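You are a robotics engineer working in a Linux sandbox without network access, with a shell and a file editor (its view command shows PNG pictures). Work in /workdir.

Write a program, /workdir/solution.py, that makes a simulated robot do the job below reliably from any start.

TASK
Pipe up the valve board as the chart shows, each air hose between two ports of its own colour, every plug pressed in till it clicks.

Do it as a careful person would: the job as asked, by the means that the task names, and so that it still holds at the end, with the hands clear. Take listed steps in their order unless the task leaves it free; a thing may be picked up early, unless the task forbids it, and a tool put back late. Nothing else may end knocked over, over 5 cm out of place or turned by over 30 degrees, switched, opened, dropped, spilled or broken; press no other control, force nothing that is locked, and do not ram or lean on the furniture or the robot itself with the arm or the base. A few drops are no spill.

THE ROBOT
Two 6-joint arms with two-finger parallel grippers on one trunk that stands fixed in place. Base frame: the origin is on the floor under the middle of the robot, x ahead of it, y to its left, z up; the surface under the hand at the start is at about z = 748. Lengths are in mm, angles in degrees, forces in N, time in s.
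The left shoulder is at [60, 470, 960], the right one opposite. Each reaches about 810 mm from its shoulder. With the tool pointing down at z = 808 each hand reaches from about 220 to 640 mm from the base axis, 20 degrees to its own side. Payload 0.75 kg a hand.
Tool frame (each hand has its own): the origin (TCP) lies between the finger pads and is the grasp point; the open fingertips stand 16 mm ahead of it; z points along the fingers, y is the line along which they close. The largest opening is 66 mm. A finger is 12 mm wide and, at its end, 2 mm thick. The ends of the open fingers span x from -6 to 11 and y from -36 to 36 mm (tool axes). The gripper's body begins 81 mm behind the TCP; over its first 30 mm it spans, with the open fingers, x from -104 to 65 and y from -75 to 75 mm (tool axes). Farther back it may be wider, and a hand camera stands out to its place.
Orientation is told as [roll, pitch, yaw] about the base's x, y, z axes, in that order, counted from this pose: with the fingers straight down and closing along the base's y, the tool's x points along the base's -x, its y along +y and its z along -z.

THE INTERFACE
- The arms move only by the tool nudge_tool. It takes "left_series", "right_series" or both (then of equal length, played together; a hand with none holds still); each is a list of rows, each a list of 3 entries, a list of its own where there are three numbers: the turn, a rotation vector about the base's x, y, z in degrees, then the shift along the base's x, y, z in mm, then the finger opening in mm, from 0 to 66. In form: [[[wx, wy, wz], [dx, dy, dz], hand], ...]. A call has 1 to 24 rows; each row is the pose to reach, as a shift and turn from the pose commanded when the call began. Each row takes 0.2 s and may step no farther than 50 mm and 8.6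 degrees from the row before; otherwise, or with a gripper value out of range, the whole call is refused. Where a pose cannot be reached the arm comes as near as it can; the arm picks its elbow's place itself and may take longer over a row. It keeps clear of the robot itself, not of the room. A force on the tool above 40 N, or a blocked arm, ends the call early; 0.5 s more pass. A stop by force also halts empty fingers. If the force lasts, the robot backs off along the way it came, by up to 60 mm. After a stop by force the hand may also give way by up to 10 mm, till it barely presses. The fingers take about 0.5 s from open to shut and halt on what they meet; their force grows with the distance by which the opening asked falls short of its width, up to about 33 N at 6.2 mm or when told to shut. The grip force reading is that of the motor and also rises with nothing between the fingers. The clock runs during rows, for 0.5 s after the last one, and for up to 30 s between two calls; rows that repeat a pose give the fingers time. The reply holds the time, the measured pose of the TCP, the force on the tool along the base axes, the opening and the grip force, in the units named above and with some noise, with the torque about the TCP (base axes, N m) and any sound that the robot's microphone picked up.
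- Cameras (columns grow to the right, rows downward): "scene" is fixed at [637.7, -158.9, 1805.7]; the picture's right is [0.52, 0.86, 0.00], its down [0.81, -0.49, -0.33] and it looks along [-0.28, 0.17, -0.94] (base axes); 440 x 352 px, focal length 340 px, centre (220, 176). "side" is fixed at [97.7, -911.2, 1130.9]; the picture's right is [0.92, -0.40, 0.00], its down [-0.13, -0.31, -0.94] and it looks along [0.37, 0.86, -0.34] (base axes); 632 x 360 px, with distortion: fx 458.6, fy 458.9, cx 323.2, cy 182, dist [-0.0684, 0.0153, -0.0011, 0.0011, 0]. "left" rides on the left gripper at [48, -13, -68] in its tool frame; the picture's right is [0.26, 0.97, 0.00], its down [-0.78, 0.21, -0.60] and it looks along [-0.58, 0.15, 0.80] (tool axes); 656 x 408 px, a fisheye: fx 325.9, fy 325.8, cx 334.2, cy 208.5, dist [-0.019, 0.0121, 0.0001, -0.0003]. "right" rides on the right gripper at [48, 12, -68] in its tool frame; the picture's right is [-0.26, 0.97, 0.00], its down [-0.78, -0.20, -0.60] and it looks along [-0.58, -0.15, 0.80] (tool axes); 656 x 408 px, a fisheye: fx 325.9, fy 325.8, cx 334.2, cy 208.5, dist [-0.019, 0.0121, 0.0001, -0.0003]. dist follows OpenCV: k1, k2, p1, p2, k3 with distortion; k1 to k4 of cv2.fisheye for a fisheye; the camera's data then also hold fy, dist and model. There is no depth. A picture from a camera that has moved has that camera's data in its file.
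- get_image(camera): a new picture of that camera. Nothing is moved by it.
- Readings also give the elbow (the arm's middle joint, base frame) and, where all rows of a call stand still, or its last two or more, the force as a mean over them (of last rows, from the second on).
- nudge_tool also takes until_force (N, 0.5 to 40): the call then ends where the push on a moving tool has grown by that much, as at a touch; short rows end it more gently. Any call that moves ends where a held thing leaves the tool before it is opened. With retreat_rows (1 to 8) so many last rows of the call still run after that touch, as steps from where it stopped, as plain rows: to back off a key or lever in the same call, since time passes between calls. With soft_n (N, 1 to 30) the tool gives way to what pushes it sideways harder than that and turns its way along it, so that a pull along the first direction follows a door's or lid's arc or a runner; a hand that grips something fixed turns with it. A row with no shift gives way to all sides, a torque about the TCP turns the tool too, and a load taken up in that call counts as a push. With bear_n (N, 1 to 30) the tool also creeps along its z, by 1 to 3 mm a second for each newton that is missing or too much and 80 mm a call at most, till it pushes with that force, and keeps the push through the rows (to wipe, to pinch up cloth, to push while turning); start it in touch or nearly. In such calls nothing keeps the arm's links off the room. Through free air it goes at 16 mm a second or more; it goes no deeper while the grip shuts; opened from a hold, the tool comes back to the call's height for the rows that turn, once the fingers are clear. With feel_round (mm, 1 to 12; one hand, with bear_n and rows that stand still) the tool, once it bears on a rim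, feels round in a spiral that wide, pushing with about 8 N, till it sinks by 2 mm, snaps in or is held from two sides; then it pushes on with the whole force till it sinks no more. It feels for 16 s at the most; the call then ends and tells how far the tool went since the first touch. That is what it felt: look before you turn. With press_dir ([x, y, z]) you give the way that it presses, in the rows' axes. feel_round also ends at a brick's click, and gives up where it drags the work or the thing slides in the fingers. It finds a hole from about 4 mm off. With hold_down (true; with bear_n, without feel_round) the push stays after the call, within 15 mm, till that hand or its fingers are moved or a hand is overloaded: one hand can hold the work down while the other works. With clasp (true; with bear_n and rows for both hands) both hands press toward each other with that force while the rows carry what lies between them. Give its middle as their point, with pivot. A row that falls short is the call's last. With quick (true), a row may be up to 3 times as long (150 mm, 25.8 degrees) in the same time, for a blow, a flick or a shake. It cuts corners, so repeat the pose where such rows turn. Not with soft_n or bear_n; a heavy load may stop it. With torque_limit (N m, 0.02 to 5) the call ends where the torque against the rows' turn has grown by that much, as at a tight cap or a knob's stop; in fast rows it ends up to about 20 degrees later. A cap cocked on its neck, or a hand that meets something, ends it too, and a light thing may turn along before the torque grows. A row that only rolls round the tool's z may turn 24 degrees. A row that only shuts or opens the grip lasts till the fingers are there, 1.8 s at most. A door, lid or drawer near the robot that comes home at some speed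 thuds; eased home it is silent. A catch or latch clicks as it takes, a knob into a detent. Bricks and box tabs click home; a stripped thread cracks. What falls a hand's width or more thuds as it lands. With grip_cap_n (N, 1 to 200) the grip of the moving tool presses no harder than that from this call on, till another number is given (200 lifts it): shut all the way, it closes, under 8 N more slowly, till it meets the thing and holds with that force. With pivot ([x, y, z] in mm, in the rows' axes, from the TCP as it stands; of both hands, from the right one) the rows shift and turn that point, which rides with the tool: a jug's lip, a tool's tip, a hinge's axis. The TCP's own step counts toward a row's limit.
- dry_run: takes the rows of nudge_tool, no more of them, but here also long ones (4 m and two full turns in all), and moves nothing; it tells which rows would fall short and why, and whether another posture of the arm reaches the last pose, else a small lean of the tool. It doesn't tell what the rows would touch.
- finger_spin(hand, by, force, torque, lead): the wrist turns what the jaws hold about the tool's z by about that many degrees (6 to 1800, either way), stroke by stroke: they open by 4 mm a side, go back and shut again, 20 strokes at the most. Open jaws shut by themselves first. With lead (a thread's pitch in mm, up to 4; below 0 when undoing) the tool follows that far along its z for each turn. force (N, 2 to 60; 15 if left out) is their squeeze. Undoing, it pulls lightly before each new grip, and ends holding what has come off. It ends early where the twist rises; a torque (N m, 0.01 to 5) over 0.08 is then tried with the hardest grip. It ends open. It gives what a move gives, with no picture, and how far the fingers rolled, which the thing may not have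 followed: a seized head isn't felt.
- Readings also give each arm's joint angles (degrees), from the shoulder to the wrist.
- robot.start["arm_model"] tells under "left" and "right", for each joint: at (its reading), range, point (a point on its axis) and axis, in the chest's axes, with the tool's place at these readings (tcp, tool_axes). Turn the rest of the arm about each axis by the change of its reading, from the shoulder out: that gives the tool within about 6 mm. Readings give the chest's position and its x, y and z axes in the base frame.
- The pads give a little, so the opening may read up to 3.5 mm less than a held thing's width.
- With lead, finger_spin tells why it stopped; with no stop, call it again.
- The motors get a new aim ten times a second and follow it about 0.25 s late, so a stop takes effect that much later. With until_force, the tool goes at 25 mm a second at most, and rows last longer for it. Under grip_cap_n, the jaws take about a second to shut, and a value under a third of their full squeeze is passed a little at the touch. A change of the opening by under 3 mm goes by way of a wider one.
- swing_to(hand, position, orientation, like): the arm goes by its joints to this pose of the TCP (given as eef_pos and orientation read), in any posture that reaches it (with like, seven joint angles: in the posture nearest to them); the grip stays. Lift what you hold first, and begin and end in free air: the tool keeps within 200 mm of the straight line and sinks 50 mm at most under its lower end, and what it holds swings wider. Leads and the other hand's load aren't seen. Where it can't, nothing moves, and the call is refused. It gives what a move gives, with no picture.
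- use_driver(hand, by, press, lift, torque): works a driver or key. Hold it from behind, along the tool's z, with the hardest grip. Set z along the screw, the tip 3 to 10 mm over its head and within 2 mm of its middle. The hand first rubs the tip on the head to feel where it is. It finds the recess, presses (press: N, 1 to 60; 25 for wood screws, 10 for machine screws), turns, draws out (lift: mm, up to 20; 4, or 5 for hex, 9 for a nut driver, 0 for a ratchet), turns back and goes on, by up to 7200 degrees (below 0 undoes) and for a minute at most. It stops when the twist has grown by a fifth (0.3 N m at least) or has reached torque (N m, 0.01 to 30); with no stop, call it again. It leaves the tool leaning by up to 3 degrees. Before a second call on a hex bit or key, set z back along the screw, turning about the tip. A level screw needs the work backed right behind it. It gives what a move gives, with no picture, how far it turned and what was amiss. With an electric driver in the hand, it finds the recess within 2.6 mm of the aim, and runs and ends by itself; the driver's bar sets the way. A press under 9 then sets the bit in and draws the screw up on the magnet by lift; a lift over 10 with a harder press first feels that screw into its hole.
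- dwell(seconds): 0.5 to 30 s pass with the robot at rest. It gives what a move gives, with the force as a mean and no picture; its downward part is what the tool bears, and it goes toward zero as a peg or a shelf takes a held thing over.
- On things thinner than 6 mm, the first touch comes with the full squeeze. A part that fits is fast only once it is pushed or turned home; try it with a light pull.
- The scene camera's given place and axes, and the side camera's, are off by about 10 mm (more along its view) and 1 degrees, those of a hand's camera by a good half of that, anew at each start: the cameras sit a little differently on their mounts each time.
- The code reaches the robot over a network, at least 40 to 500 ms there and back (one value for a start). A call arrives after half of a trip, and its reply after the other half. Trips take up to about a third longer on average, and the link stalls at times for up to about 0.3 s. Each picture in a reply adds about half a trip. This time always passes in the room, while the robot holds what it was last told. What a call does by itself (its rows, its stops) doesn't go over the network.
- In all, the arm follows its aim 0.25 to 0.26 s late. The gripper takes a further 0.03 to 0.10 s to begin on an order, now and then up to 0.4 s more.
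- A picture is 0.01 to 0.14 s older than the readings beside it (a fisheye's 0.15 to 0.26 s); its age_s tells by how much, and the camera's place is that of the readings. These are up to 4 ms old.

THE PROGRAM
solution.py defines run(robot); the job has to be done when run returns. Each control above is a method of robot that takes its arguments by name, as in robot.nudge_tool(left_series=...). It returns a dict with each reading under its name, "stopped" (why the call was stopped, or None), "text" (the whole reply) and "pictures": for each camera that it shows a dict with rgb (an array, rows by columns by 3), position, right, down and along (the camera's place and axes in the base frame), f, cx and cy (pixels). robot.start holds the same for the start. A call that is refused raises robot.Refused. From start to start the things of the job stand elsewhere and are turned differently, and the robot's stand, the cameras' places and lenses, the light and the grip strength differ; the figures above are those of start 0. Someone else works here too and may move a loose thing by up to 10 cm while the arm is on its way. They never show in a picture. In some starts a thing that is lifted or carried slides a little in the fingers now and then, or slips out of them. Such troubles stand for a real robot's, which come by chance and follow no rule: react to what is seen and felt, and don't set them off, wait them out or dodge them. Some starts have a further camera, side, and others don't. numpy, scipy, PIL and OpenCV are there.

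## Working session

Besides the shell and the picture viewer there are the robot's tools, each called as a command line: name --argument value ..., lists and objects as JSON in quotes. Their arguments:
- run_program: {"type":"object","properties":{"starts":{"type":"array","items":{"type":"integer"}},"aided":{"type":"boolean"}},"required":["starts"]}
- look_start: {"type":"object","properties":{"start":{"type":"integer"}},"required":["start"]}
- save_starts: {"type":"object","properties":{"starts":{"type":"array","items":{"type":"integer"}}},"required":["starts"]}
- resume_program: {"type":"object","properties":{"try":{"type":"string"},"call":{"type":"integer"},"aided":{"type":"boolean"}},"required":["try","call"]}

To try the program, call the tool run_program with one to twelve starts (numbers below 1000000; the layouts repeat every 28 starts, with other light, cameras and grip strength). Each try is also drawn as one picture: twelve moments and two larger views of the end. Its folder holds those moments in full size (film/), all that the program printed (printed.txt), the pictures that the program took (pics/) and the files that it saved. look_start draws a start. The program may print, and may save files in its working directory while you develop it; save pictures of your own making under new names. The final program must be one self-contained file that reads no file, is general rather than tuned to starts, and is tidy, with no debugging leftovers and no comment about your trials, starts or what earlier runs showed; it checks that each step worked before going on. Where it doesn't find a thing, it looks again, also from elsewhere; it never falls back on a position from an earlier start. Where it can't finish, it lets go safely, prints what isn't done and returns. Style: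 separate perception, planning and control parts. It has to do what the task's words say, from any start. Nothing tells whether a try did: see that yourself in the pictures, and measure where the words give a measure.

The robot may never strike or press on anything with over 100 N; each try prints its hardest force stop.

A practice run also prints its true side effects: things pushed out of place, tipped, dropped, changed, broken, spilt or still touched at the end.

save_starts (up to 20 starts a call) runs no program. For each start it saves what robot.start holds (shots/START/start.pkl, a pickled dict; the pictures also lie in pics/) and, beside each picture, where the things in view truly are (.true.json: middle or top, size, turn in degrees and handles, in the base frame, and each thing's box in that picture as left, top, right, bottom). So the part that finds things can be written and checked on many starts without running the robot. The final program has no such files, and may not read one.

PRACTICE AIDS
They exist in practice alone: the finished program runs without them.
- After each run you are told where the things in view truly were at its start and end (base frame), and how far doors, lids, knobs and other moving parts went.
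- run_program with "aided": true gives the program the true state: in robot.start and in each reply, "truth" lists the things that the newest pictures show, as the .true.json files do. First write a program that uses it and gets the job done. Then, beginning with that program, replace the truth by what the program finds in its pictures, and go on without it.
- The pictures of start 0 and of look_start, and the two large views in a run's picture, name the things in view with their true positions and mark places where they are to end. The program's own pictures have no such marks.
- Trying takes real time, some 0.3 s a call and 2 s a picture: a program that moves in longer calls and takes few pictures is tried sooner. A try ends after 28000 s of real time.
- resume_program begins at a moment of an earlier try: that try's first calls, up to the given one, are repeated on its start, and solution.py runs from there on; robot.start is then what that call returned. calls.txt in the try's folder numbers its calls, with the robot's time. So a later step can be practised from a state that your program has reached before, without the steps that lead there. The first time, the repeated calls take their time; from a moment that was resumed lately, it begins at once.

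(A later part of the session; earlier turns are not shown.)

```bash
cd /workdir; cat src/f_skills.py
```

```text
# ======================================================================================
# Control: the skills
# ======================================================================================

# Views of the board for the calibration, for the left hand: place over the board, azimuth, elevation, camera up.
TOUR = (((-90, 60, 170), -30, 80, False), ((-60, 70, 100), -60, 60, True), ((-80, 70, 100), -100, 55, True),
        ((-130, 40, 70), -90, 42, False), ((-150, 10, 70), -10, 42, False), ((-70, 60, 80), -25, 42, False))
# Where a plug's tip tries for the bore, ahead and aside of where that is seen.
PROBES = ((-1.7, 0), (-3.7, 0), (0.3, 0), (-2.7, 1.7), (-2.7, -1.7), (-0.7, 1.7), (-0.7, -1.7), (-5.5, 0), (2.2, 0))
# The presses on a plug that is in its bore: force, and how far the hand leans ahead and aside to free it.
PRESSES = ((10, 0, 0), (12, 0, 0), (15, 0, 0), (15, 2.5, 0), (15, 0, 2), (15, 0, -2), (15, -2.5, 0), (20, 0.5, 0))


def rest(*arms):
    travel({arm: resting_posture(arm.calibration, arm.side) for arm in arms})


def retire(arm):
    """Takes an empty hand to its rest from wherever it is, backing out first if it is among things."""
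    q = resting_posture(arm.calibration, arm.side)
    if np.abs(q - arm.q).max() > 5:
        if arm.room.clearance({arm.side: arm.q}, hoses=True) < 25 or arm.other.held is not None:
            withdraw(arm, -arm.pose[1][:, 2])
        arm.travel(q)


def locate_board(arm, first_views):
    """Finds the board in the hands' first pictures, or else from other places above the table."""
    def views():
        yield from first_views
        rest(arm.other)
        for x, y in ((400, 0), (400, 120), (400, -120), (480, 0), (320, 0)):
            arm.travel(within_reach(arm.calibration, arm.side, np.array([x, y, 1080.0]), tool_axes(20, 60, True)), hold=2)
            yield arm.look()

    for view in views():
        board = find_board(view)
        if board is not None:
            arm.calibration.set_board(board)
            for picture in first_views:
                arm.calibration.learn(picture, PORTS)
            return
    raise Trouble("the board isn't to be seen")


def calibrate(arm):
    calibration, out = arm.calibration, OUTWARD[arm.side]
    for (x, y, z), azimuth, elevation, camera_up in TOUR:
        q = within_reach(calibration, arm.side, calibration.from_board([x, out * y, z]), tool_axes(out * azimuth, elevation, camera_up))
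        if q is not None:
            arm.travel(q, hold=2)
            view = calibration.learn(arm.look(), PORTS)
            say(arm.side, 'ports', len(view.ports))  #DEV


def consult_chart(arm):
    """Looks at the chart from two sides at most; notes where it stands, and returns its links or None."""
    room, calibration, inward = arm.room, arm.calibration, -OUTWARD[arm.side]
    for azimuths in ((10, 25, -5), (35, 45, 20)):
        orientations = [tool_axes(inward * azimuth, elevation, False) for azimuth in azimuths for elevation in (72, 80, 64)]
        middle = calibration.from_board(on_chart(room.chart, (135, 70)))
        arm.travel(viewing_posture(room, arm.side, middle, 370, orientations, gaze=49), width=66, hold=2)
        view = arm.look()
        pose, share = find_chart(view, calibration)
        say('chart', pose, share, read_chart(view, calibration, pose))  #DEV
        if share > 0.4:
            room.chart = pose
            links = read_chart(view, calibration, pose)
            if links:
                return links
    return None


def survey(arm, thorough):
    """The plugs that lie on this arm's side of the board; a thorough search also takes in the board and the table's end."""
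    calibration, out = arm.calibration, OUTWARD[arm.side]
    orientations = [tool_axes(-out * azimuth, elevation, True) for azimuth in (10, 30, -10, 50) for elevation in (48, 60)]
    spots = [(-200, 430, 260)] + [(x, 300, 250) for x in (-230, -90, 50)]
    if thorough:
        spots = [(0, 480, 260)] + spots + [(x, 70, 340) for x in (10, -110, -230)]
    views = []
    for x, y, distance in spots:
        target = calibration.from_board([x, out * y, -PORT_HEIGHT])
        with contextlib.suppress(Unreachable):
            arm.travel(viewing_posture(arm.room, arm.side, target, distance, orientations, gaze=49), width=66, hold=1)
            views.append(arm.look())

    def beside_board(points):
        x, y, _ = calibration.to_board(points).T
        return (out * y > 185) | (thorough & (x < -255))

    plugs = lying_plugs(views, calibration.table_z, beside_board)
    if plugs:
        corner = calibration.from_board([-400, out * 420, 0])[:2] - [0, 280]
        judge_plugs(plugs, table_maps(views, ground_grid(corner, corner + [680, 560], calibration.table_z + 5, 1)), corner)
    if thorough:
        plugs += [plug for plug in stray_plugs(views, calibration, arm.room.seated)
                  if all(np.linalg.norm(plug.centre - other.centre) > 25 for other in plugs)]
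    for p in plugs: say('  lying', p.colour, p.centre, round(azimuth_of(p.axis)), 'score %.2f' % p.score, p.room, round(p.covered, 2))  #DEV
    return plugs


def inspect(arm, ports):
    """Those of these ports in which this hand's camera sees a plug stand, from up to four sides."""
    calibration, inward, plugged = arm.calibration, -OUTWARD[arm.side], set()
    for azimuth in (75, 35, 0, 105):
        doubtful = [port for port in ports if port not in plugged and inward * PORT_PLACE[port][1] < 50]
        if doubtful:
            target = np.mean([calibration.port(port) for port in doubtful], axis=0)
            orientations = [tool_axes(inward * (azimuth + turn), elevation, False) for turn in (0, -15, 15) for elevation in (85, 95)]
            with contextlib.suppress(Unreachable):
                arm.travel(viewing_posture(arm.room, arm.side, target, 330, orientations, gaze=45), width=66, hold=2)
                view = arm.look()
                plugged |= {port for port in ports if port not in plugged and seated_score(view, calibration, port) > 0.15}
    return plugged


def sight(view, plug, mm=1.0, degrees=1.0):
    """A plug's pose after one more picture, also if it has moved a little."""
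    def sightings():
        yield from (track_plug(graded, plug.blurred(mm, degrees)) for graded in gradings(view))
        for graded in gradings(view):
            nearby = find_plugs(graded, plug.colour, lambda points: np.linalg.norm(points - plug.centre, axis=1) < 35)
            yield from (fit_plug(graded, plug.blurred(8, 8), other) for other in nearby[:2])

    seen = None
    for count, found in enumerate(sightings()):
        seen = found if seen is None or found.score > seen.score + 0.05 else seen
        if seen.score > (0.45 if count < 2 else 0.3):
            break
    say('  sight', seen.centre, seen.axis, 'moved', seen.centre - plug.centre, 'score %.2f' % seen.score, count, 'truth', truth_near(seen))  #DEV
    if seen.score < 0.2:
        raise Trouble(f"the {plug.colour} plug isn't where it was")
    return seen


def reach(arm, p, R, width=None, step=8.0, tolerance=0.8):
    """Goes straight to a pose, and again if the tool comes to rest off it."""
    arm.line(p, R, width, step)
    arm.learn_friction()
    first = p - arm.pose[0]  #DEV
    for limit in (tolerance, 3 * tolerance):
        miss = p - arm.pose[0]
        if np.linalg.norm(miss) > limit:
            arm.line(p + 0.5 * miss, R, step=step)
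    say('  reach miss', first, p - arm.pose[0], arm.friction[:, :3].ravel())  #DEV


def refit_hold(arm, view):
    """Updates where the held plug lies between the fingers."""
    seen = held_plug(view, arm.held)
    say('  hold', seen.centre, np.degrees(np.arctan2(seen.axis[:2], seen.axis[2])), 'tip', seen.tip, 'score %.2f' % seen.score, 'w', arm.opening)  #DEV
    if seen.score > 0.15:
        arm.held = seen


def close_on(arm, plug, by_tip):
    """Shuts the fingers and notes what they hold."""
    arm.grip(0, rows=4)
    say('  closed', arm.opening, arm.reply[arm.side + '_finger_force'])  #DEV
    if not (2 if by_tip else 9.8) < arm.opening < 16:
        arm.grip(30)
        raise Trouble(f"the {arm.side} hand missed the {plug.colour} hose")
    held = plug.within(*arm.pose)
    arm.held, arm.by_tip = Plug(plug.colour, held.centre * [1, 0, 1], held.axis * [1, 0, 1]), by_tip
    if not by_tip:
        refit_hold(arm, arm.look())


def pick(arm, plug, by_tip=False):
    """Grips a lying plug by its barrel or by its tip."""
    room, width = arm.room, float(np.clip(9 + 2 * plug.room, 19, 26))
    for _ in range(3):
        grasps = lying_grasps(room, arm.side, plug, by_tip)
        if not grasps:
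            raise Trouble(f"the {arm.side} hand can't get at the {plug.colour} plug")
        _, approach, slant = grasps[0]
        R = grasp_axes(plug.axis, approach, slant)
        arm.travel(arm.posture(grip_spot(plug, by_tip) - R @ GRIP_POINT - STANDOFF * approach, R), width=44, hold=2)
        before, plug = plug, sight(arm.look(), plug, (4, 4, 0.5), (4, 4, 1))
        if np.linalg.norm(plug.centre - before.centre) < 6 and angle_between(plug.axis, before.axis) < 10:
            break
    approach = square_to(plug.axis, approach)
    R = grasp_axes(plug.axis, approach, slant)
    p = grip_spot(plug, by_tip) - R @ GRIP_POINT + 2 * approach
    p = p - approach * max(0, 1 - room.gaps(placed(hand_spheres(arm.side, width)[:FINGER_SPHERES], p, R)).min())
    reach(arm, p - 15 * approach, R, width, tolerance=1.5)
    before = arm.force  #DEV
    arm.line(p, R, step=4)
    say('  at plug', plug.within(*arm.pose).centre, 'F', before, arm.force)  #DEV
    if arm.force[2] > 14:
        arm.send([arm.pushing(*arm.pose, -2 * UP, GRIP_POINT)] * 2)
    close_on(arm, plug, by_tip)


def lift(arm):
    """Peels a hose off where it lies, its plug's tip up, so that whatever lies on it slides off."""
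    calibration, (p, R) = arm.calibration, arm.pose
    arm.line(p + 30 * UP)
    way = unit((R @ arm.held.axis) * [1, 1, 0])
    q = tip_up_posture(calibration, arm.side, arm.held, np.r_[p[:2], calibration.table_z + 455] - 130 * way, azimuth_of(way))
    arm.travel(raised(calibration, arm.side, arm.q, 300) if q is None else q, speed=0.7)


def lift_end(arm):
    """Raises the loose end of a hose that is seated in a port."""
    (p, R), port = arm.pose, arm.calibration.port(arm.room.anchor)
    arm.line(p + 30 * UP)
    arm.travel(within_reach(arm.calibration, arm.side, port + 0.6 * (p - port) * [1, 1, 0] + 215 * UP, R), speed=0.5)


def own_place(arm):
    """A place on a hand's own side from which a hose hangs clear of the table."""
    return np.array([380, arm.calibration.from_board([0, OUTWARD[arm.side] * 330, 0])[1], 1280])


def dangle(arm):
    """Holds a hose up on the hand's own side; returns about where its free plug hangs."""
    q, hanging = dangling_posture(arm.calibration, arm.side, arm.held, own_place(arm), -OUTWARD[arm.side] * 45)
    arm.travel(q, speed=0.7)
    return hanging


def hangs_clear(arm):
    """Has the other hand look whether a lifted hose hangs with no loop in it and no other hose on it."""
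    watcher, expected = arm.other, dangle(arm)
    orientations = [tool_axes(OUTWARD[arm.side] * azimuth, elevation, False) for elevation in (12, 22) for azimuth in (70, 55, 85)]
    watcher.travel(viewing_posture(arm.room, watcher.side, expected + 50 * UP, 300, orientations, gaze=22), width=66, hold=2)
    view, held = watcher.look(), arm.held.moved(*arm.pose)
    rest(watcher)
    plugs = [plug for plug in hanging_plugs(view, held, expected) if plug.score > 0.3]
    for p in plugs[:1]: say('  dangling', p.centre, 'score %.2f' % p.score, 'rel', p.centre - arm.pose[0], 'camera', view.p)  #DEV
    return not (snared(view, held, expected) or (plugs and plugs[0].centre[2] > arm.pose[0][2] - 135))


def unloop(arm):
    """Turns a held plug's tip up and back, so that a loop in its hose falls out."""
    arm.travel(tip_up_posture(arm.calibration, arm.side, arm.held, own_place(arm), -OUTWARD[arm.side] * 90), hold=4)
    dangle(arm)


def lay_down(arm, origin=None):
    """Lays a hose that one hand holds on the table: where the tool picked it up, or else beside the board."""
    calibration, out = arm.calibration, OUTWARD[arm.side]
    if origin is None or out * calibration.to_board(origin[0])[1] < 195:
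        R = grasp_axes(heading(-out * 90), -UP, slant_of(arm.held))
        origin = calibration.from_board([-110, out * 250, 8 - PORT_HEIGHT]) - R @ GRIP_POINT, R
    p, R = origin
    way = unit((R @ arm.held.axis) * [1, 1, 0])
    dangle(arm)
    for back, height in ((170, 380), (120, 200), (0, 40)):
        arm.travel(within_reach(calibration, arm.side, p - back * way + height * UP, R), speed=0.6)
    arm.line(arm.pose[0] - 34 * UP, R, step=8)
    withdraw(arm, UP)


def level_orientations(azimuths):
    return [tool_axes(azimuth, 90 - SLANT, False) for azimuth in azimuths]


def find_hanging(arm, expected):
    """Looks for the free plug of the hose that the other hand holds up, from up to three sides; it may still swing."""
    held, inward = arm.other.held.moved(*arm.other.pose), -OUTWARD[arm.side]
    for azimuths, gaze in (((60, 45, 75), 20), ((25, 40, 10), 30), ((90, 75, 105), 20)):
        arm.travel(viewing_posture(arm.room, arm.side, expected, 260, level_orientations(inward * np.array(azimuths)), gaze), width=66)
        for pause, least in ((1.0, 0.4), (4.0, 0.25)):
            arm.call("dwell", seconds=pause)
            plugs = [plug for plug in hanging_plugs(arm.look(), held, expected) if plug.score > least]
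            for p in plugs[:1]: say('  hanging', p.centre, p.axis, 'score %.2f' % p.score, 'rel', p.centre - arm.other.pose[0], 'truth', truth_near(p))  #DEV
            if plugs and plugs[0].centre[2] > arm.other.pose[0][2] - 85:
                raise Trouble(f"the {held.colour} hose has a loop in it")
            if plugs:
                return plugs[0]
    raise Trouble(f"the {held.colour} hose doesn't hang free")


def present(arm):
    """Holds a hose up so that its free plug hangs handy for the other hand; returns that plug as this sees it."""
    q, expected = presenting_posture(arm.calibration, arm.side, arm.held)
    arm.travel(q, speed=0.6)
    plug, handy = find_hanging(arm.other, expected), expected - [30, OUTWARD[arm.side] * 40, 0]
    shift = handy - plug.centre
    if shift[2] > 35 or np.linalg.norm(shift[:2]) > 55:
        p, R = arm.pose
        arm.travel(within_reach(arm.calibration, arm.side, p + shift, R), speed=0.4)
        plug = find_hanging(arm.other, handy)
    return plug


def still(arm, plug):
    """Watches a hanging plug till it has stopped swinging."""
    for _ in range(8):
        before, plug = plug, sight(arm.look(), plug, 3, 2)
        if np.linalg.norm(plug.centre - before.centre) < 1.0:
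            return plug
        arm.call("dwell", seconds=1.3)
    return plug


def take(arm, plug, by_tip, toward):
    """Grips a plug that is in the air by its barrel or by its tip, coming about that way."""
    def aim():
        way = square_to(plug.axis, approach)
        R = grasp_axes(plug.axis, way, slant)
        return grip_spot(plug, by_tip) - R @ GRIP_POINT + 1.5 * way, R, way

    grasps = airy_grasps(arm.room, arm.side, plug, by_tip, toward)
    if not grasps:
        raise Trouble(f"the {arm.side} hand can't get at the plug")
    _, approach, slant = grasps[0]
    say('  grasp %.0f cost %.1f toward %.0f slant %.0f' % (azimuth_of(approach), grasps[0][0], azimuth_of(toward), slant))  #DEV
    p, R, way = aim()
    arm.travel(arm.posture(p - STANDOFF * way, R), width=50, hold=2)
    plug = sight(arm.look(), plug)
    first = plug.centre
    for _ in range(3):
        p, R, way = aim()
        reach(arm, p, R, 36, tolerance=1.5)
        arm.grip(36, rows=1)
        plug = sight(arm.look(), plug, 2 + 3 * np.abs(way), 2)
        miss = aim()[0] - arm.pose[0]
        if np.linalg.norm(plug.centre - first) > 22:
            raise Trouble(f"the {arm.side} hand pushes the hose away")
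        if np.linalg.norm(miss) < 3.5 and abs(miss @ plug.axis) < 2:
            break
    close_on(arm, plug, by_tip)


def hand_over(arm, by_tip):
    """Has the other hand take the free end of the hose that this one holds."""
    taker, plug = arm.other, present(arm)
    across = unit(np.cross(UP, plug.centre - arm.pose[0]))
    toward = across * np.sign(across @ (plug.centre - taker.kinematics.pivots[1]))
    sideways = level_orientations(azimuth_of(toward) + np.array([45, -45, 30, -30, 0]))
    taker.travel(viewing_posture(arm.room, taker.side, plug.centre, 170, sideways), hold=2)
    take(taker, still(taker, sight(taker.look(), plug, 3, 3)), by_tip, toward)


def let_hang(arm):
    """Lets go of one end of a hose that both hands hold, at the place where it will hang."""
    keeper, azimuth = arm.other, -OUTWARD[arm.side] * 35
    spread(arm.room.arms.values())
    q, hanging = presenting_posture(arm.calibration, keeper.side, keeper.held)
    R = upright(arm.held, azimuth)
    travel({keeper: q, arm: arm.posture(hanging - R @ arm.held.centre, R)}, speed=0.6)
    withdraw(arm, -heading(azimuth))


def pass_on(arm, port):
    """Has the other hand take over the free end of a hose that is seated in a port."""
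    q, toward = offering_posture(arm.room, arm.side, port)
    say('  offer', q is not None and where(arm, q))  #DEV
    arm.travel(q, speed=0.6)
    snap(arm.robot)  #DEV
    take(arm.other, arm.held.moved(*arm.pose).blurred(3, 4), not arm.by_tip, toward)
    snap(arm.robot)  #DEV
    withdraw(arm, -unit(arm.pose[1][:, 2] * [1, 1, 0]))


def spread(arms):
    """Takes two hands that hold one hose apart, facing each other."""
    travel({arm: arm.posture(np.array([385, OUTWARD[arm.side] * 125, 1080.0]), tool_axes(-OUTWARD[arm.side] * 85, 52, False))
            for arm in arms}, speed=0.6)


def withdraw(arm, backward):
    """Opens the fingers and takes them away from what they held."""
    arm.held = None
    arm.grip(RELEASE_WIDTH)
    p, R = arm.pose
    arm.line(p + 24 * backward + 4 * UP, R, step=8)
    try:
        arm.line(p + 24 * backward - 60 * R[:, 2] + 15 * UP, R, step=20)
    except Unreachable:
        arm.travel(raised(arm.calibration, arm.side, arm.q, 50))


def hover(arm, port, azimuth):
    """Stands the held plug over a port and looks; returns where the port's mouth is for this arm."""
    room, calibration = arm.room, arm.calibration
    for _ in range(2):
        before, R = arm.held, upright(arm.held, azimuth)
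        arm.line(calibration.port(port) + 14 * UP - R @ arm.held.tip, R, step=8, hold=2)
        view = calibration.learn(arm.look(), [name for name in PORTS if name not in room.seated])
        refit_hold(arm, view)
        p, R = arm.pose
        mouth = p + R @ view.tool[1].T @ (calibration.port(port) - view.tool[0])
        say('  hover', port, azimuth, 'ports', view.ports, 'local', mouth - calibration.port(port), 'q', arm.q)  #DEV
        if angle_between(arm.held.axis, before.axis) < 6:
            return mouth
        if not any(way == azimuth for way, *_ in insertion_poses(room, arm.side, port, azimuth, arm.held)):
            break
    raise Trouble(f"the plug has turned in the {arm.side} hand")


def tip_of(arm):
    return arm.held.moved(*arm.pose).tip


def push(arm, spot, R, force, rows=2, sink=2.0):
    """Pushes the held plug down with a force and sideways toward a spot; returns how deep its tip is."""
    aim = np.r_[spot[:2], tip_of(arm)[2] - sink]
    sideways = np.clip(1.5 * (aim - tip_of(arm)), -4, 4) * [1, 1, 0]
    arm.send([arm.pushing(aim - R @ arm.held.tip, R, sideways - force * UP, arm.held.tip)] * rows)
    say('  push', force, 'tip', tip_of(arm) - spot, 'F', arm.reply[arm.side + '_contact_force'], 'w', arm.opening, arm.room.sounds[-1:])  #DEV
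    return spot[2] - tip_of(arm)[2]


def enter(arm, mouth, azimuth, clicked):
    """Finds the port's bore with the plug's tip; returns the spot at which it went in, or None."""
    R, ahead, aside = upright(arm.held, azimuth), heading(azimuth), heading(azimuth + 90)
    for a, b in PROBES:
        spot = mouth + a * ahead + b * aside
        if tip_of(arm)[2] < mouth[2] + 3:
            arm.line(arm.pose[0] + (mouth[2] + 5 - tip_of(arm)[2]) * UP, R, step=4)
        reach(arm, spot + 3 * UP - R @ arm.held.tip, R, step=4, tolerance=0.5)
        arm.line(spot - 2 * UP - R @ arm.held.tip, R, step=2)
        say('  try %.1f %.1f' % (a, b), 'tip', tip_of(arm) - spot)  #DEV
        if tip_of(arm)[2] > mouth[2] + 5 or np.linalg.norm((tip_of(arm) - spot)[:2]) > 4:
            return None  # Something is in the hand's way.
        push(arm, spot, R, 4)
        depth = push(arm, spot, R, 7)
        if depth > 9 and not clicked():
            return None  # It has slid down beside the port.
        if depth > 4 or (depth > 2 and push(arm, spot, R, 10) > 4):
            return spot
    return None


def press_home(arm, spot, azimuth, clicked):
    """Presses the plug harder and harder, rocking it, till it clicks; then eases off."""
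    R, ahead, aside = upright(arm.held, azimuth), heading(azimuth), heading(azimuth + 90)
    for force, a, b in PRESSES:
        if clicked() or push(arm, spot + a * ahead + b * aside, R, force) > SEATED_DEPTH + 3:
            break
    if clicked():
        push(arm, spot, R, force + 2, rows=1)
    push(arm, spot, R, 2, rows=1, sink=0)


def draw_out(arm, mouth):
    """Lifts the held plug off a port, gently while it may be wedged in it."""
    for force in (-3, -7):
        if arm.held is not None and tip_of(arm)[2] < mouth[2] - 2:
            push(arm, mouth, arm.pose[1], force, sink=-4)
    arm.line(arm.pose[0] + 30 * UP, step=5)


def seat(arm, port, azimuth):
    """Presses the held plug into a port till it clicks, and lets go; else the hand goes back the way it came."""
    sounds, entry, mouth = arm.room.sounds, arm.pose, arm.calibration.port(port)
    earlier = len(sounds)

    def clicked():
        return sounds[earlier:][-1:] == ["snap"]

    try:
        mouth = hover(arm, port, azimuth)
        spot = enter(arm, mouth, azimuth, clicked)
        if spot is not None:
            press_home(arm, (spot + mouth) / 2, azimuth, clicked)
        if not clicked():
            raise Trouble(f"the plug didn't click into {port}")
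    except Trouble:
        if not clicked():
            draw_out(arm, mouth)
            arm.line(*entry)
            raise
    arm.room.seated.add(port)
    withdraw(arm, -heading(azimuth))
```

```bash
cd /workdir; cat src/g_job.py
```

```text
# ======================================================================================
# The job
# ======================================================================================

class Job:
    """Does step by step what the hands' holds and the seated plugs call for next."""

    PATIENCE = 32  # steps without a further plug seated

    def __init__(self, robot):
        self.calibration = Calibration(robot.start, {side: Kinematics(robot.start, side) for side in SIDES})
        self.room = Room(self.calibration)
        self.arms = {side: Arm(robot, side, self.room) for side in SIDES}
        self.links, self.schedule = [], None
        self.link, self.hands = None, None  # the link in work, and the side of the hand for each of its ports
        self.lying = {}  # for each side the plugs that are known to lie there
        self.thorough = False  # whether a hose may lie just anywhere
        self.spare = []  # the plugs that lay about when the hose in work was fetched
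        self.tried = []  # places from which plugs have been fetched, or not
        self.failures = 0  # since the last step that worked
        self.tangles, self.regrips = 0, 0  # hoses put back, and plugs gripped anew, since one was last seated
        self.pops = 0  # how many of the plugs that were heard to come out have been dealt with
        self.unseen = None  # the ports whose plugs the last check didn't see; None till there is one

    @property
    def done(self):
        return frozenset(link for link in self.links if self.room.seated.issuperset(link))

    @property
    def holders(self):
        return [arm for arm in self.arms.values() if arm.held is not None]

    @property
    def popped(self):
        return self.room.sounds.count("pop") > self.pops

    def prepare(self):
        """Finds the board, calibrates both arms on it and reads the chart."""
        left, right = self.arms.values()
        first = [self.calibration.view(arm.side, arm.robot.start["pictures"][arm.side], arm.q) for arm in (right, left)]
        for arm in (left, right):
            arm.wake()
        locate_board(right, first)
        rest(left)
        for arm in (right, left):
            calibrate(arm)
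            self.links = self.links or consult_chart(arm) or []
            rest(arm)
        say('calibrated', self.calibration.x[:4])  #DEV
        if not self.links:
            raise Trouble("the chart can't be read")
        self.schedule = Schedule(self.room, self.links)

    def look_about(self):
        """Each plug that lies about, with the side of the hand that saw it."""
        for side, arm in self.arms.items():
            if side not in self.lying:
                self.lying[side] = survey(arm, self.thorough)
                rest(arm)
        return [(side, plug) for side, plugs in self.lying.items() for plug in plugs]

    def picking_cost(self, side, plug, by_tip=False):
        grasps = lying_grasps(self.room, side, plug, by_tip)
        tries = sum(np.linalg.norm(plug.centre - place) < 20 for place in self.tried)
        return (grasps[0][0] / 2 if grasps else np.inf) - 3 * plug.score + 1.5 * max(0, 8 - plug.room) + 8 * tries

    def choices(self, plugs):
        """Each way to begin a link with one of these plugs: cost, link, side and plug."""
        done = self.done
        costs = {link: self.schedule.cost(link, done) for link in self.links if link not in done}
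        for side, plug in plugs:
            cost = self.picking_cost(side, plug) + 12 * plug.covered
            cost -= 15 * (abs(self.calibration.to_board(plug.centre)[1]) < 185)
            for link in costs:
                delay = costs[link] - min(costs.values())
                if PORT_COLOUR[link[0]] == plug.colour and cost < np.inf and (delay < 3 or self.thorough):
                    yield cost + 6 * delay + 3 * (OUTWARD[side] * PORT_PLACE[link[1]][1] < 0), link, side, plug

    def fetch(self):
        """Chooses the next link and a hose for it, and lifts that by one plug."""
        plugs = self.look_about()
        choices = sorted(self.choices(plugs), key=lambda choice: choice[0])
        for c in choices[:3]: say('  choice %.1f' % c[0], c[1], c[2], c[3].centre)  #DEV
        if not choices:
            self.thorough = True
            raise Trouble("no hose is to be had")
        _, self.link, side, plug = choices[0]
        self.hands = self.schedule.hands(self.link, self.done)[1]
        say('LINK', self.link, self.hands, side, plug.centre)  #DEV
        self.spare = [other for _, other in plugs if other is not plug]
        self.tried.append(plug.centre)
        if self.thorough:
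            self.lying.clear()
        self.lying.pop(side, None)
        arm = self.arms[side]
        pick(arm, plug)
        self.thorough, self.failures, origin = False, 0, arm.pose
        lift(arm)
        if not hangs_clear(arm) and self.tangles < 4:
            self.tangles += 1
            snap(arm.robot)  #DEV
            lay_down(arm, origin)
            raise Trouble(f"the {plug.colour} hose came up tangled")

    def retrieve(self):
        """Picks up the loose end of a half-seated hose."""
        self.thorough = True
        self.lying.clear()
        anchor, port = self.calibration.port(self.link[0]), self.link[1]
        seating = {side: self.schedule.port_cost(port, side, self.done) for side in SIDES}
        options = []
        for (_, plug), side, by_tip in itertools.product(self.look_about(), SIDES, (False, True)):
            if plug.colour == PORT_COLOUR[port] and np.linalg.norm(plug.centre - anchor) < HOSE_LENGTH + 30:
                cost = self.picking_cost(side, plug, by_tip) + seating[self.arms[side].other.side if by_tip else side] / 2
                cost += 15 * by_tip + 100 * any(np.linalg.norm(plug.centre - other.centre) < 25 for other in self.spare)
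                options.append((cost, side, plug, by_tip))
        self.lying.clear()
        for c in sorted(options, key=lambda c: c[0])[:3]: say('  loose %.1f' % c[0], c[1], c[2].centre, c[2].axis, c[3], truth_near(c[2]))  #DEV
        cost, side, plug, by_tip = min(options, key=lambda option: option[0], default=(np.inf, None, None, None))
        if cost > 90:
            raise Trouble(f"the loose end of the hose in {self.link[0]} is not to be had")
        self.tried.append(plug.centre)
        pick(self.arms[side], plug, by_tip)
        self.thorough, self.failures = False, 0
        lift_end(self.arms[side])

    def plug_in(self, arm, port):
        """Takes a held plug to a port and seats it; the other hand follows if it holds the hose's other end."""
        if self.failures:
            lift_end(arm) if arm.other.held is None else spread(self.arms.values())
        ways = list(itertools.islice(plan_approaches(self.room, arm, self.link, port), self.failures + 1))
        if not ways:
            raise Trouble(f"the {arm.side} hand can't reach {port}")
        azimuth, postures = ways[self.failures % len(ways)]
        say('SEAT', arm.side, port, azimuth)  #DEV
        for a, q in postures.items(): say('  goal', a, where(self.arms[a], q))  #DEV
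        travel({self.arms[side]: q for side, q in postures.items()}, speed=0.6)
        seat(arm, port, azimuth)
        self.failures, self.tangles, self.regrips, self.unseen = 0, 0, 0, None
        rest(arm)
        if not self.holders: snap(arm.robot)  #DEV

    def fit(self, arm):
        """Whether a hand holds its plug as its part calls for; after some new grips a poorer hold will do."""
        if arm.by_tip or arm.side not in self.hands:
            return arm.by_tip == (arm.side not in self.hands)
        if self.regrips > 2:
            return well_held(arm.held, 2.5)
        return not awkward(self.room, arm, self.link, self.link[self.hands.index(arm.side)])

    def first_end(self):
        """Gets the hose into both hands, each with the hold that it needs, and seats its first plug."""
        holders = self.holders
        unfit = [arm for arm in holders if len(holders) == 2 and not self.fit(arm)]
        if len(holders) == 1 and self.failures > 3:
            self.lying.pop(holders[0].side, None)
            lay_down(holders[0])
            rest(*self.arms.values())
        elif len(holders) == 1:
            if self.failures % 2:
                unloop(holders[0])
            hand_over(holders[0], by_tip=holders[0].other.side not in self.hands)
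            self.failures = 0
            spread(self.arms.values())
        elif (unfit and self.failures % 2 == 0) or self.failures % 3 == 2:
            self.regrips += 1
            let_hang(unfit[0] if unfit else self.arms[self.hands[0]])
            self.failures = 0
        else:
            self.plug_in(self.arms[self.hands[0]], self.link[0])

    def second_end(self):
        """Gets the free plug of a half-seated hose into a hand that can seat it, and seats it."""
        arm = self.holders[0]
        if arm.by_tip or self.failures % 4 == 3 or (not well_held(arm.held, 1.5) and self.failures < 2):
            pass_on(arm, self.link[0])
            self.failures = 0
            rest(arm)
        else:
            self.plug_in(arm, self.link[1])

    def check(self):
        """Looks whether the plugs stand in their ports; one that doesn't, and was heard to come out, is to be done again."""
        unseen = set(self.room.seated)
        for arm in self.arms.values():
            unseen -= inspect(arm, sorted(unseen))
            rest(arm)
        say('CHECK unseen', unseen)  #DEV
        if self.popped:
            self.room.seated -= unseen
        self.unseen, self.pops = unseen, self.room.sounds.count("pop")

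    def step(self):
        room, holders = self.room, self.holders
        if holders and self.popped and room.anchor:
            room.seated.discard(room.anchor)
            self.pops += 1
        halves = [(a, b) for link in self.links for a, b in (link, link[::-1]) if a in room.seated and b not in room.seated]
        if not holders:
            self.link = halves[0] if halves else None
        room.anchor = self.link[0] if self.link in halves else None
        room.arches = {link: arch(link) for link in self.done}
        state(self)  #DEV
        if holders:
            self.second_end() if room.anchor else self.first_end()
        elif self.popped or len(self.done) == len(self.links):
            self.check()
        else:
            self.retrieve() if room.anchor else self.fetch()

    def recover(self, trouble):
        """Takes empty hands out of the way after a step has gone wrong."""
        print(f"Trying again: {trouble}.")
        say('TROUBLE', trouble)  #DEV
        snap(self.arms["left"].robot)  #DEV
        self.failures += 1
        if not self.holders:
            self.lying.clear()
            self.thorough |= isinstance(trouble, Slipped) or self.failures > 2
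        for arm in self.arms.values():
            if arm.held is None:
                with contextlib.suppress(Trouble):
                    retire(arm)

    def work(self):
        most, idle = 0, 0
        while idle < self.PATIENCE and (len(self.done) < len(self.links) or self.unseen is None):
            try:
                self.step()
            except Trouble as trouble:
                self.recover(trouble)
            most, idle = (len(self.room.seated), 0) if len(self.room.seated) > most else (most, idle + 1)

    def leave(self):
        """Puts down whatever the hands hold, and takes them clear."""
        with contextlib.suppress(Trouble):
            if len(self.holders) == 2:
                let_hang(self.holders[0])
                rest(self.holders[0].other)
            if self.holders and not self.room.anchor:
                lay_down(self.holders[0])
        for arm in self.arms.values():
            with contextlib.suppress(Trouble):
                if arm.held is not None:
                    withdraw(arm, -arm.pose[1][:, 2])
                retire(arm)

    def report(self):
        for a, b in self.links:
            if (a, b) not in self.done:
                print(f"Not done: the {PORT_COLOUR[a]} hose from {a} to {b}.")
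        if self.unseen:
            print(f"Clicked in, but not seen afterwards: the plugs in {', '.join(sorted(self.unseen))}.")
        if self.links and len(self.done) == len(self.links):
            print(f"All {len(self.links)} hoses are plugged in as the chart shows.")


def run(robot):
    job = Job(robot)
    try:
        job.prepare()
        job.work()
    except Trouble as trouble:
        print(f"No hose is plugged in: {trouble}.")
    job.leave()
    job.report()
```

```bash
cd /workdir; ls runs | tail -12; cat tmp/L; cat tmp/S; cat tmp/lg.py; cat tmp/rm.py; cat tmp/g1.py; cat tmp/ed.py
```

```text
013_start3
013_start7
013_start9
014_start14
014_start15
014_start3
015_start29
015_start39
015_start41
015_start47
015_start52
015_start53
#!/bin/bash
# L run from to [exclude]
awk -v a=${2:-0} -v b=${3:-99999} '{ if (match($0,/^\[[0-9]+ /)) n=substr($0,2,RLENGTH-2)+0; if (n>=a && n<=b) print }' /workdir/runs/$1/log.txt | grep -v " ports [0-9]\|^  File\|^    \|Traceback\|^$\|${4:-zzzz}" | sed 's/  */ /g; s/np.float64//g; s/\[ /[/g; s/ \]/]/g' | cut -c1-${W:-170}
#!/bin/bash
# S run-prefix : summary of each run
for d in /workdir/runs/$1*; do echo "== $(basename $d)"; grep -E 'LINK|TROUBLE|DONE|END|Error|thud|limit|left the tool|SEAT' $d/log.txt | sed -E "s/\(np.float.*//; s/ +/ /g; s/[][']//g; s/; the commanded.*//; s/\(the readings.*//; s/^([0-9]+) [0-9]+s/\1/; s/TROUBLE/!!/; s/SEAT (.)[a-z]+ ([^-0-9]*[0-9]?[A-Z]+|P|REGULATOR) (-?[0-9]+).*/\1:\2@\3/; s/LINK \(([^,]*),[^)]*\) \((.)[a-z]*, (.)[a-z]*\) (.)[a-z]* (-?[0-9]+)[^ ]* (-?[0-9]+).*/\n  \1 \2\3 from \4(\5,\6)/; s/stopped in row [0-9]+ //; s/the force on the tool passed its limit at/F/" | grep -v 'TEXT.*hand)' | tr '\n' '|' | sed 's/|  /\n /g; s/|/ | /g'; echo; done
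exec(open('/workdir/tmp/dv.py').read())
def load(run):
    f=open(f'/workdir/runs/{run}/log.pkl','rb'); start=pickle.load(f); log=[None]
    while True:
        try: log.append(pickle.load(f))
        except EOFError: break
    return start,log
def cal(run,start,n=10**6):
    ns=sorted(int(os.path.basename(f)[:-4]) for f in glob.glob(f'/workdir/runs/{run}/state/*.pkl')); k=max([m for m in ns if m<=n] or ns[:1])
    st=pickle.load(open(f'/workdir/runs/{run}/state/{k}.pkl','rb'))
    C=Calibration(start,{k:Kinematics(start,k) for k in SIDES}); C.x=st['x']; C.cov=st['cov']; return C
def getview(C,log,n):
    _,kw,r=log[n]; c=kw['camera']; last=next(x[2] for x in log[n:0:-1] if x[0]!='get_image')
    p=dict(r['pictures'][c]); p['rgb']=cv2.imdecode(p['rgb'],1)
    if c not in SIDES: return p['rgb']
    v=C.view(c,p,C.kinematics[c].measured(last)); v.width=last[c+'_width']; v.truth=r.get('truth'); return v
def poses(run,a,b,side):
    start,log=load(run); C=cal(run,start,a)
    for n in range(a,b+1):
        name,kw,r=log[n]
        if name=='get_image': continue
        q=C.kinematics[side].measured(r); p,R=C.tool(side,q)
        print(n,name,[(k[0],len(v)) for k,v in kw.items() if 'series' in k],p,'az %.0f el %.0f'%(azimuth_of(R[:,2]),-np.degrees(np.arcsin(R[2,2]))),q.round(1),r[side+'_contact_force'],r[side+'_width'])
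exec(open('/workdir/tmp/lg.py').read())
for f in('e_control.py','f_skills.py','g_job.py'): exec(compile(open('/workdir/src/'+f).read(),f,'exec'))
def say(*a): print(*a)
def where(arm,q):
    p,R=arm.calibration.tool(arm.side,q); return '%s az %.0f el %.0f q %s'%(arm.calibration.to_board(p).round(),azimuth_of(R[:,2]),-np.degrees(np.arcsin(R[2,2])),q.round())
class Stub:
    def __init__(s,start): s.start=start
def rebuild(run,n,after=False):
    start,log=load(run); ns=sorted(int(os.path.basename(f)[:-4]) for f in glob.glob(f'/workdir/runs/{run}/state/*.pkl'))
    k=min(m for m in ns if m>=n) if after else max(m for m in ns if m<=n)
    st=pickle.load(open(f'/workdir/runs/{run}/state/{k}.pkl','rb'))
    job=Job(Stub(start)); job.calibration.x=st['x']; job.calibration.cov=st['cov']; room=job.room
    room.seated=st['seated']; room.arches=st['arches']; room.chart=st['chart']; job.links=st['links']; job.link=st['link']; job.hands=st['hands']
    room.anchor=job.link[0] if job.link and job.link[0] in room.seated else None
    last=next(x[2] for x in log[n:0:-1] if x[0]!='get_image')
    for side,a in job.arms.items():
        a.read(last); d=st['arms'][side]; a.width=d['width']; a.by_tip=d['by_tip']; a.held=d['held'] and Plug(d['held']['colour'],d['held']['centre'],d['held']['axis'],d['held']['cov'])
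    return job,room,log
def explain(room,goals):
    sides=list(goals); q0=np.array([room.arms[s].q for s in sides]); q1=np.array(list(goals.values()))
    for s in sides: print(' from',where(room.arms[s],room.arms[s].q),'\n to  ',where(room.arms[s],goals[s]))
    for h in (0,50,110):
        a,b=(np.array([raised(room.calibration,s,j,h) if h else j for s,j in zip(sides,q)]) for q in (q0,q1))
        path=[dict(zip(sides,q)) for u,v in ((q0,a),(a,b),(b,q1)) for q in joint_line(u,v)][::2]
        print(h,'span',[round(room.span(q)) for q in path],'\n  clear',[round(room.clearance(q)) for q in path])
exec(open('/workdir/tmp/rm.py').read())
job,room,log=rebuild('015_start39',480); cal=job.calibration

for c,az in (((621.3,150.6,746.8),-108),):
  axis=heading(az); plug=Plug('blue',c,axis); centre=grip_spot(plug,False); down=square_to(axis,np.array([0.01,0,-1]))
  for slant in (40,45,55,65,80):
    row=[]
    for roll in range(0,46,5):
        a=rot(axis*roll)@down; R=grasp_axes(axis,a,slant); p=centre-R@GRIP_POINT
        g=room.gaps(placed(hand_spheres('left',20),p,R)); n,f=(posture(cal,'left',p-b*a,R) for b in (0,50))
        row.append('%4.1f/%3.0f %s,%s'%(g[:28].min(),g[28:].min(),'--' if n is None else '%2.0f'%n[2],'--' if f is None else '%2.0f'%f[2]))
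    print(slant,' | '.join(row))
def sub(path,*pairs):
    s=open('/workdir/src/'+path).read()
    for a,b in zip(pairs[::2],pairs[1::2]):
        assert s.count(a)==1,(path,s.count(a),a[:60]); s=s.replace(a,b)
    open('/workdir/src/'+path,'w').write(s)
def put(path,name,new):
    """replace top-level def/class 'name' (or method 'Class.name') by new text"""
    import re
    s=open('/workdir/src/'+path).read()
    if '.' in name:
        c,m=name.split('.'); i0=s.index('class '+c); r=re.compile(r'^    def '+m+r'\(.*?(?=^    def |^    @|^\n\n\S|\Z)',re.S|re.M).search(s,i0)
        tail='\n' if s[r.end():].startswith('    ') else ''
        s=s[:r.start()]+new.strip('\n')+'\n'+tail+s[r.end():] if new else s[:r.start()]+s[r.end():]
    else:
        r=re.compile(r'^(def|class) '+name+r'\b.*?(?=^\n\n\S|\Z)',re.S|re.M).search(s)
        s=s[:r.start()]+new.strip('\n')+'\n'+s[r.end():] if new else s[:r.start()]+s[r.end()+2:]
    open('/workdir/src/'+path,'w').write(s)
```

```bash
cd /workdir; cat src/a_geometry.py; cat src/x_dev.py
```

```text
"""Pipe up the valve board: plug each air hose into the two ports that the chart gives for it.

Lengths are in mm, angles in degrees, forces in N.  The parts of this file:
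  geometry    rotations, the cameras, the arms' kinematics
  perception  the board and the self-calibration on it, the chart, hoses and plugs
  planning    grasps, insertion poses and paths that keep clear of the room
  control     moving an arm, and the skills built on that
  the job     which hose goes where, and in which order
"""
import contextlib
import functools
import itertools
import re

import cv2
import numpy as np
from scipy.interpolate import interp1d
from scipy.optimize import linear_sum_assignment
from scipy.spatial.transform import Rotation

# ======================================================================================
# Geometry
# ======================================================================================

UP = np.array([0.0, 0.0, 1.0])
SIDES = ("left", "right")


def unit(v):
    v = np.asarray(v, float)
    return v / (np.linalg.norm(v, axis=-1, keepdims=True) + 1e-12)


def rot(vector):
    """The rotation matrix of a rotation vector."""
    return cv2.Rodrigues(np.radians(np.asarray(vector, float)))[0]


def rotvec(matrix):
    return Rotation.from_matrix(matrix).as_rotvec(degrees=True)


def rot_between(a, b):
    """The smallest rotation that takes direction a to direction b."""
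    axis = np.cross(a, b)
    return rot(unit(axis) * np.degrees(np.arctan2(np.linalg.norm(axis), np.dot(a, b))))


def angle_between(a, b):
    return np.degrees(np.arccos(np.clip(np.sum(unit(a) * unit(b), axis=-1), -1, 1)))


def wrap(angle):
    return (angle + 180.0) % 360.0 - 180.0


def heading(azimuth):
    return np.array([np.cos(np.radians(azimuth)), np.sin(np.radians(azimuth)), 0.0])


def azimuth_of(v):
    return np.degrees(np.arctan2(v[1], v[0]))


def tool_axes(azimuth, elevation, camera_up):
    """Axes of a tool that points toward the azimuth, so many degrees below the horizontal."""
    s, c = np.sin(np.radians(elevation)), np.cos(np.radians(elevation))
    z = heading(azimuth) * c - UP * s
    x = (heading(azimuth) * s + UP * c) * (1 if camera_up else -1)
    return np.column_stack([x, np.cross(z, x), z])


def read_pose(reply, side):
    turn = Rotation.from_euler("xyz", reply[side + "_orientation"], degrees=True).as_matrix()
    return np.array(reply[side + "_eef_pos"], float), turn @ np.diag([-1.0, 1.0, -1.0])


def least_squares(residuals, x, priors, rounds=3, scale=1.0):
    """Robust Gauss-Newton; the last so many residuals are priors and keep their full weight."""
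    x = np.array(x, float)
    for _ in range(rounds):
        r = residuals(x)
        jacobian = np.array([(residuals(x + 1e-3 * e) - r) / 1e-3 for e in np.eye(len(x))]).T
        weight = 1 / (1 + (r / scale) ** 2)
        weight[len(r) - priors:] = 1
        x -= np.linalg.solve(jacobian.T @ (jacobian * weight[:, None]), jacobian.T @ (weight * r))
    return x


class Camera:
    """A hand camera's fisheye picture, with the place from which it was taken."""

    def __init__(self, picture):
        self.rgb = picture["rgb"]
        self.p = np.array(picture["position"], float)
        u, _, vt = np.linalg.svd(np.array([picture["right"], picture["down"], picture["along"]], float).T)
        self.R = u @ vt
        self.f = np.array([picture["f"], picture["fy"]], float)
        self.centre = np.array([picture["cx"], picture["cy"]], float)
        self.dist = np.array(picture["dist"][:4], float)
        self.cache, self.pale = {}, 0.0  # colours that are only so strong count as none

    def changed(self, **changes):
        other = Camera.__new__(Camera)
        other.__dict__.update(self.__dict__, **changes)
        return other

    def _stretch(self, angle):
        k, a = self.dist, angle * angle
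        return 1 + a * (k[0] + a * (k[1] + a * (k[2] + a * k[3])))

    def project(self, points):
        v = (np.asarray(points, float) - self.p) @ self.R
        r = np.hypot(v[..., 0], v[..., 1]) + 1e-9
        angle = np.arctan2(r, v[..., 2])
        return v[..., :2] * (angle * self._stretch(angle) / r)[..., None] * self.f + self.centre

    def ray(self, pixels):
        m = (np.asarray(pixels, float) - self.centre) / self.f
        r = np.linalg.norm(m, axis=-1) + 1e-12
        angle = r
        for _ in range(5):
            angle = r / self._stretch(angle)
        return np.concatenate([m * (np.sin(angle) / r)[..., None], np.cos(angle)[..., None]], -1) @ self.R.T

    def at_height(self, pixels, z):
        ray = self.ray(pixels)
        return self.p + ray * ((z - self.p[2]) / ray[..., 2])[..., None]

    def shows(self, pixels, margin=4):
        rows, columns = self.rgb.shape[:2]
        u, v = pixels[..., 0], pixels[..., 1]
        in_lens = np.linalg.norm((pixels - self.centre) / self.f, axis=-1) < 1.02
        return (u > margin) & (u < columns - margin) & (v > margin) & (v < rows - margin) & in_lens

    def sample(self, image, points):
        """The image's values where the points (rows by columns by 3) appear."""
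        pixels = self.project(points).astype(np.float32)
        return cv2.remap(image, pixels[..., 0], pixels[..., 1], cv2.INTER_LINEAR)


class Kinematics:
    """A six-joint arm with a spherical wrist, from the model that the robot gives."""

    def __init__(self, start, side):
        model = start["arm_model"][side]
        self.side = side
        self.live = [i for i, (low, high) in enumerate(model["range"]) if high > low]
        self.limits = np.array(model["range"], float)[self.live]
        chest = np.array(start["chest position"], float)
        u, _, vt = np.linalg.svd(np.array(model["tool_axes"], float).T)
        self.tcp, self.axes = np.array(model["tcp"]) + chest, u @ vt
        self.pivots = np.array(model["point"], float)[self.live] + chest
        self.hinges = unit(np.array(model["axis"], float)[self.live])
        self.tcp, self.axes, self.pivots, self.hinges = self.chain(-np.array(model["at"])[self.live])

    def chain(self, q):
        """The tool's place and axes, and each joint's point and axis."""
        R, t, pivots, hinges = np.eye(3), np.zeros(3), [], []
        for pivot, hinge, angle in zip(self.pivots, self.hinges, q):
            pivots.append(R @ pivot + t)
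            hinges.append(R @ hinge)
            turn = rot(hinge * angle)
            t, R = t + R @ (pivot - turn @ pivot), R @ turn
        return R @ self.tcp + t, R @ self.axes, np.array(pivots), np.array(hinges)

    def pose(self, q):
        return self.chain(q)[:2]

    def jacobian(self, q):
        p, _, pivots, hinges = self.chain(q)
        return np.vstack([np.radians(np.cross(hinges, p - pivots)).T, hinges.T])

    def refine(self, q, p, R, rounds=3, trust=0.02):
        """The joint angles near q that give this pose; trust weighs q against the pose."""
        weight = np.array([1, 1, 1, 3, 3, 3.0])
        first = q = np.array(q, float)
        for _ in range(rounds):
            p1, R1 = self.pose(q)
            error = np.r_[p - p1, rotvec(R @ R1.T)] * weight
            J = self.jacobian(q) * weight[:, None]
            q = q + np.linalg.solve(J.T @ J + trust ** 2 * np.eye(6), J.T @ error + trust ** 2 * (first - q))
        return q

    def measured(self, reply):
        """Joint angles that agree best with both the joint and the pose readings."""
        q = np.array(reply[self.side + "_joint angles"], float)[self.live]
        return self.refine(q, *read_pose(reply, self.side), rounds=1, trust=2.0)

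    def solutions(self, p, R, margin=4.0):
        """All elbow-up joint angles that give this pose and keep a margin to the joints' limits."""
        base, shoulder, elbow, _, wrist, _ = self.pivots
        turn = R @ self.axes.T
        target = p + turn @ (wrist - self.tcp)
        ahead = np.cross(self.hinges[1], UP)
        q1 = wrap(azimuth_of(target - base) - azimuth_of(ahead)) * np.sign(self.hinges[0][2])
        upper, fore = [complex(v @ ahead, v[2]) for v in (elbow - shoulder, wrist - elbow)]
        reach = complex(np.hypot(*(target - base)[:2]), target[2] - shoulder[2])
        cosine = (abs(reach) ** 2 - abs(upper) ** 2 - abs(fore) ** 2) / (2 * abs(upper) * abs(fore))
        if abs(cosine) > 1:
            return []
        q3 = np.angle(fore / upper) + np.arccos(cosine)
        q2 = np.angle((upper + fore * np.exp(-1j * q3)) / reach)
        arm = np.r_[q1, np.degrees([q2, q3])]
        for hinge, angle in zip(self.hinges, arm):
            turn = rot(hinge * angle).T @ turn
        roll, pitch = self.hinges[3], self.hinges[4]
        frame = np.column_stack([roll, pitch, np.cross(roll, pitch)])
        m = frame.T @ turn @ frame
        a, b, c = np.degrees([np.arctan2(m[1, 0], -m[2, 0]), np.arccos(np.clip(m[0, 0], -1, 1)),
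                              np.arctan2(m[0, 1], m[0, 2])])
        sense = np.sign(roll @ self.hinges[5])
        found = [np.r_[arm, wrap(a + half), pitched, wrap(sense * (c + half))] for half, pitched in ((0, b), (180, -b))]
        return [q for q in found if self.allows(q, margin)]

    def allows(self, q, margin=0.0):
        return bool(np.all(q > self.limits[:, 0] + margin) and np.all(q < self.limits[:, 1] - margin))


# ---- development only ----
import pickle, time, traceback, os
np.set_printoptions(precision=2,suppress=True,linewidth=220)
SPY=None
def say(*a):
    if SPY: print('[%d %.0fs]'%(SPY.n,SPY.t),*a,file=SPY.f,flush=True)
def snap(robot):
    robot.get_image(camera='scene')
    if 'side' in robot.start['pictures']: robot.get_image(camera='side')
def where(arm,q):
    p,R=arm.calibration.tool(arm.side,q); return '%s az %.0f el %.0f q %s'%(arm.calibration.to_board(p).round(),azimuth_of(R[:,2]),-np.degrees(np.arcsin(R[2,2])),q.round())
def truth_near(p):
    if not SPY or not SPY.truth: return None
    t=SPY.truth; t=t['things'] if isinstance(t,dict) else t
    t=[x for x in t if x['name']==p.colour+' hose plug']
    if not t: return None
    x=min(t,key=lambda x:np.linalg.norm(x['centre']-p.centre)); return (x['centre']-p.centre-9*p.axis).round(1).tolist(),x.get('tilt')
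class Spy:
    def __init__(s,robot,replay=None):
        s.r=robot; s.start=robot.start; s.Refused=robot.Refused; s.n=0; s.f=open('log.txt','w'); s.truth=robot.start.get('truth'); s.t=0; s.out=open('log.pkl','wb'); s.old=[]
        if replay:
            f=open(f'/workdir/runs/{replay[0]}/log.pkl','rb'); s.start=pickle.load(f); s.old=[pickle.load(f) for _ in range(replay[1])]
        pickle.dump(s.start,s.out)
    def __getattr__(s,name):
        def call(**kw):
            if s.n<len(s.old):
                n0,kw0,r=s.old[s.n]; assert n0==name,(s.n,n0,name); pickle.dump((name,kw0,r),s.out)
                r=dict(r,pictures={k:dict(p,rgb=cv2.imdecode(p['rgb'],1)) for k,p in r.get('pictures',{}).items()})
            else:
                r=getattr(s.r,name)(**kw)
                pickle.dump((name,kw,dict(r,pictures={k:dict(p,rgb=cv2.imencode('.png',p['rgb'])[1]) for k,p in r.get('pictures',{}).items()})),s.out)
            s.out.flush(); s.n+=1; s.t=r.get('time_s',s.t)
            if r.get('truth'): s.truth=r['truth']
            if 'text' in r and name!='get_image':
                extra=[l for l in r['text'].split('\n') if l and not l.startswith(('left','right','chest','time_s','stops so far'))]
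                if extra: say('   TEXT',extra)
            return r
        return call
def state(job):
    os.makedirs('state',exist_ok=True)
    pickle.dump(dict(x=job.calibration.x,cov=job.calibration.cov,seated=job.room.seated,link=job.link,hands=job.hands,arches=job.room.arches,chart=job.room.chart,links=job.links,arms={k:{n:(v.__dict__ if isinstance(v,Plug) else v) for n,v in a.__dict__.items() if n in('command','width','held','by_tip')} for k,a in job.arms.items()}),open('state/%d.pkl'%SPY.n,'wb'))
main=run
def run(robot):
    global SPY
    SPY=robot=Spy(robot,globals().get('REPLAY'))
    try: main(robot)
    except Exception: say(traceback.format_exc())
    say('END cpu %.0f'%time.process_time())
```

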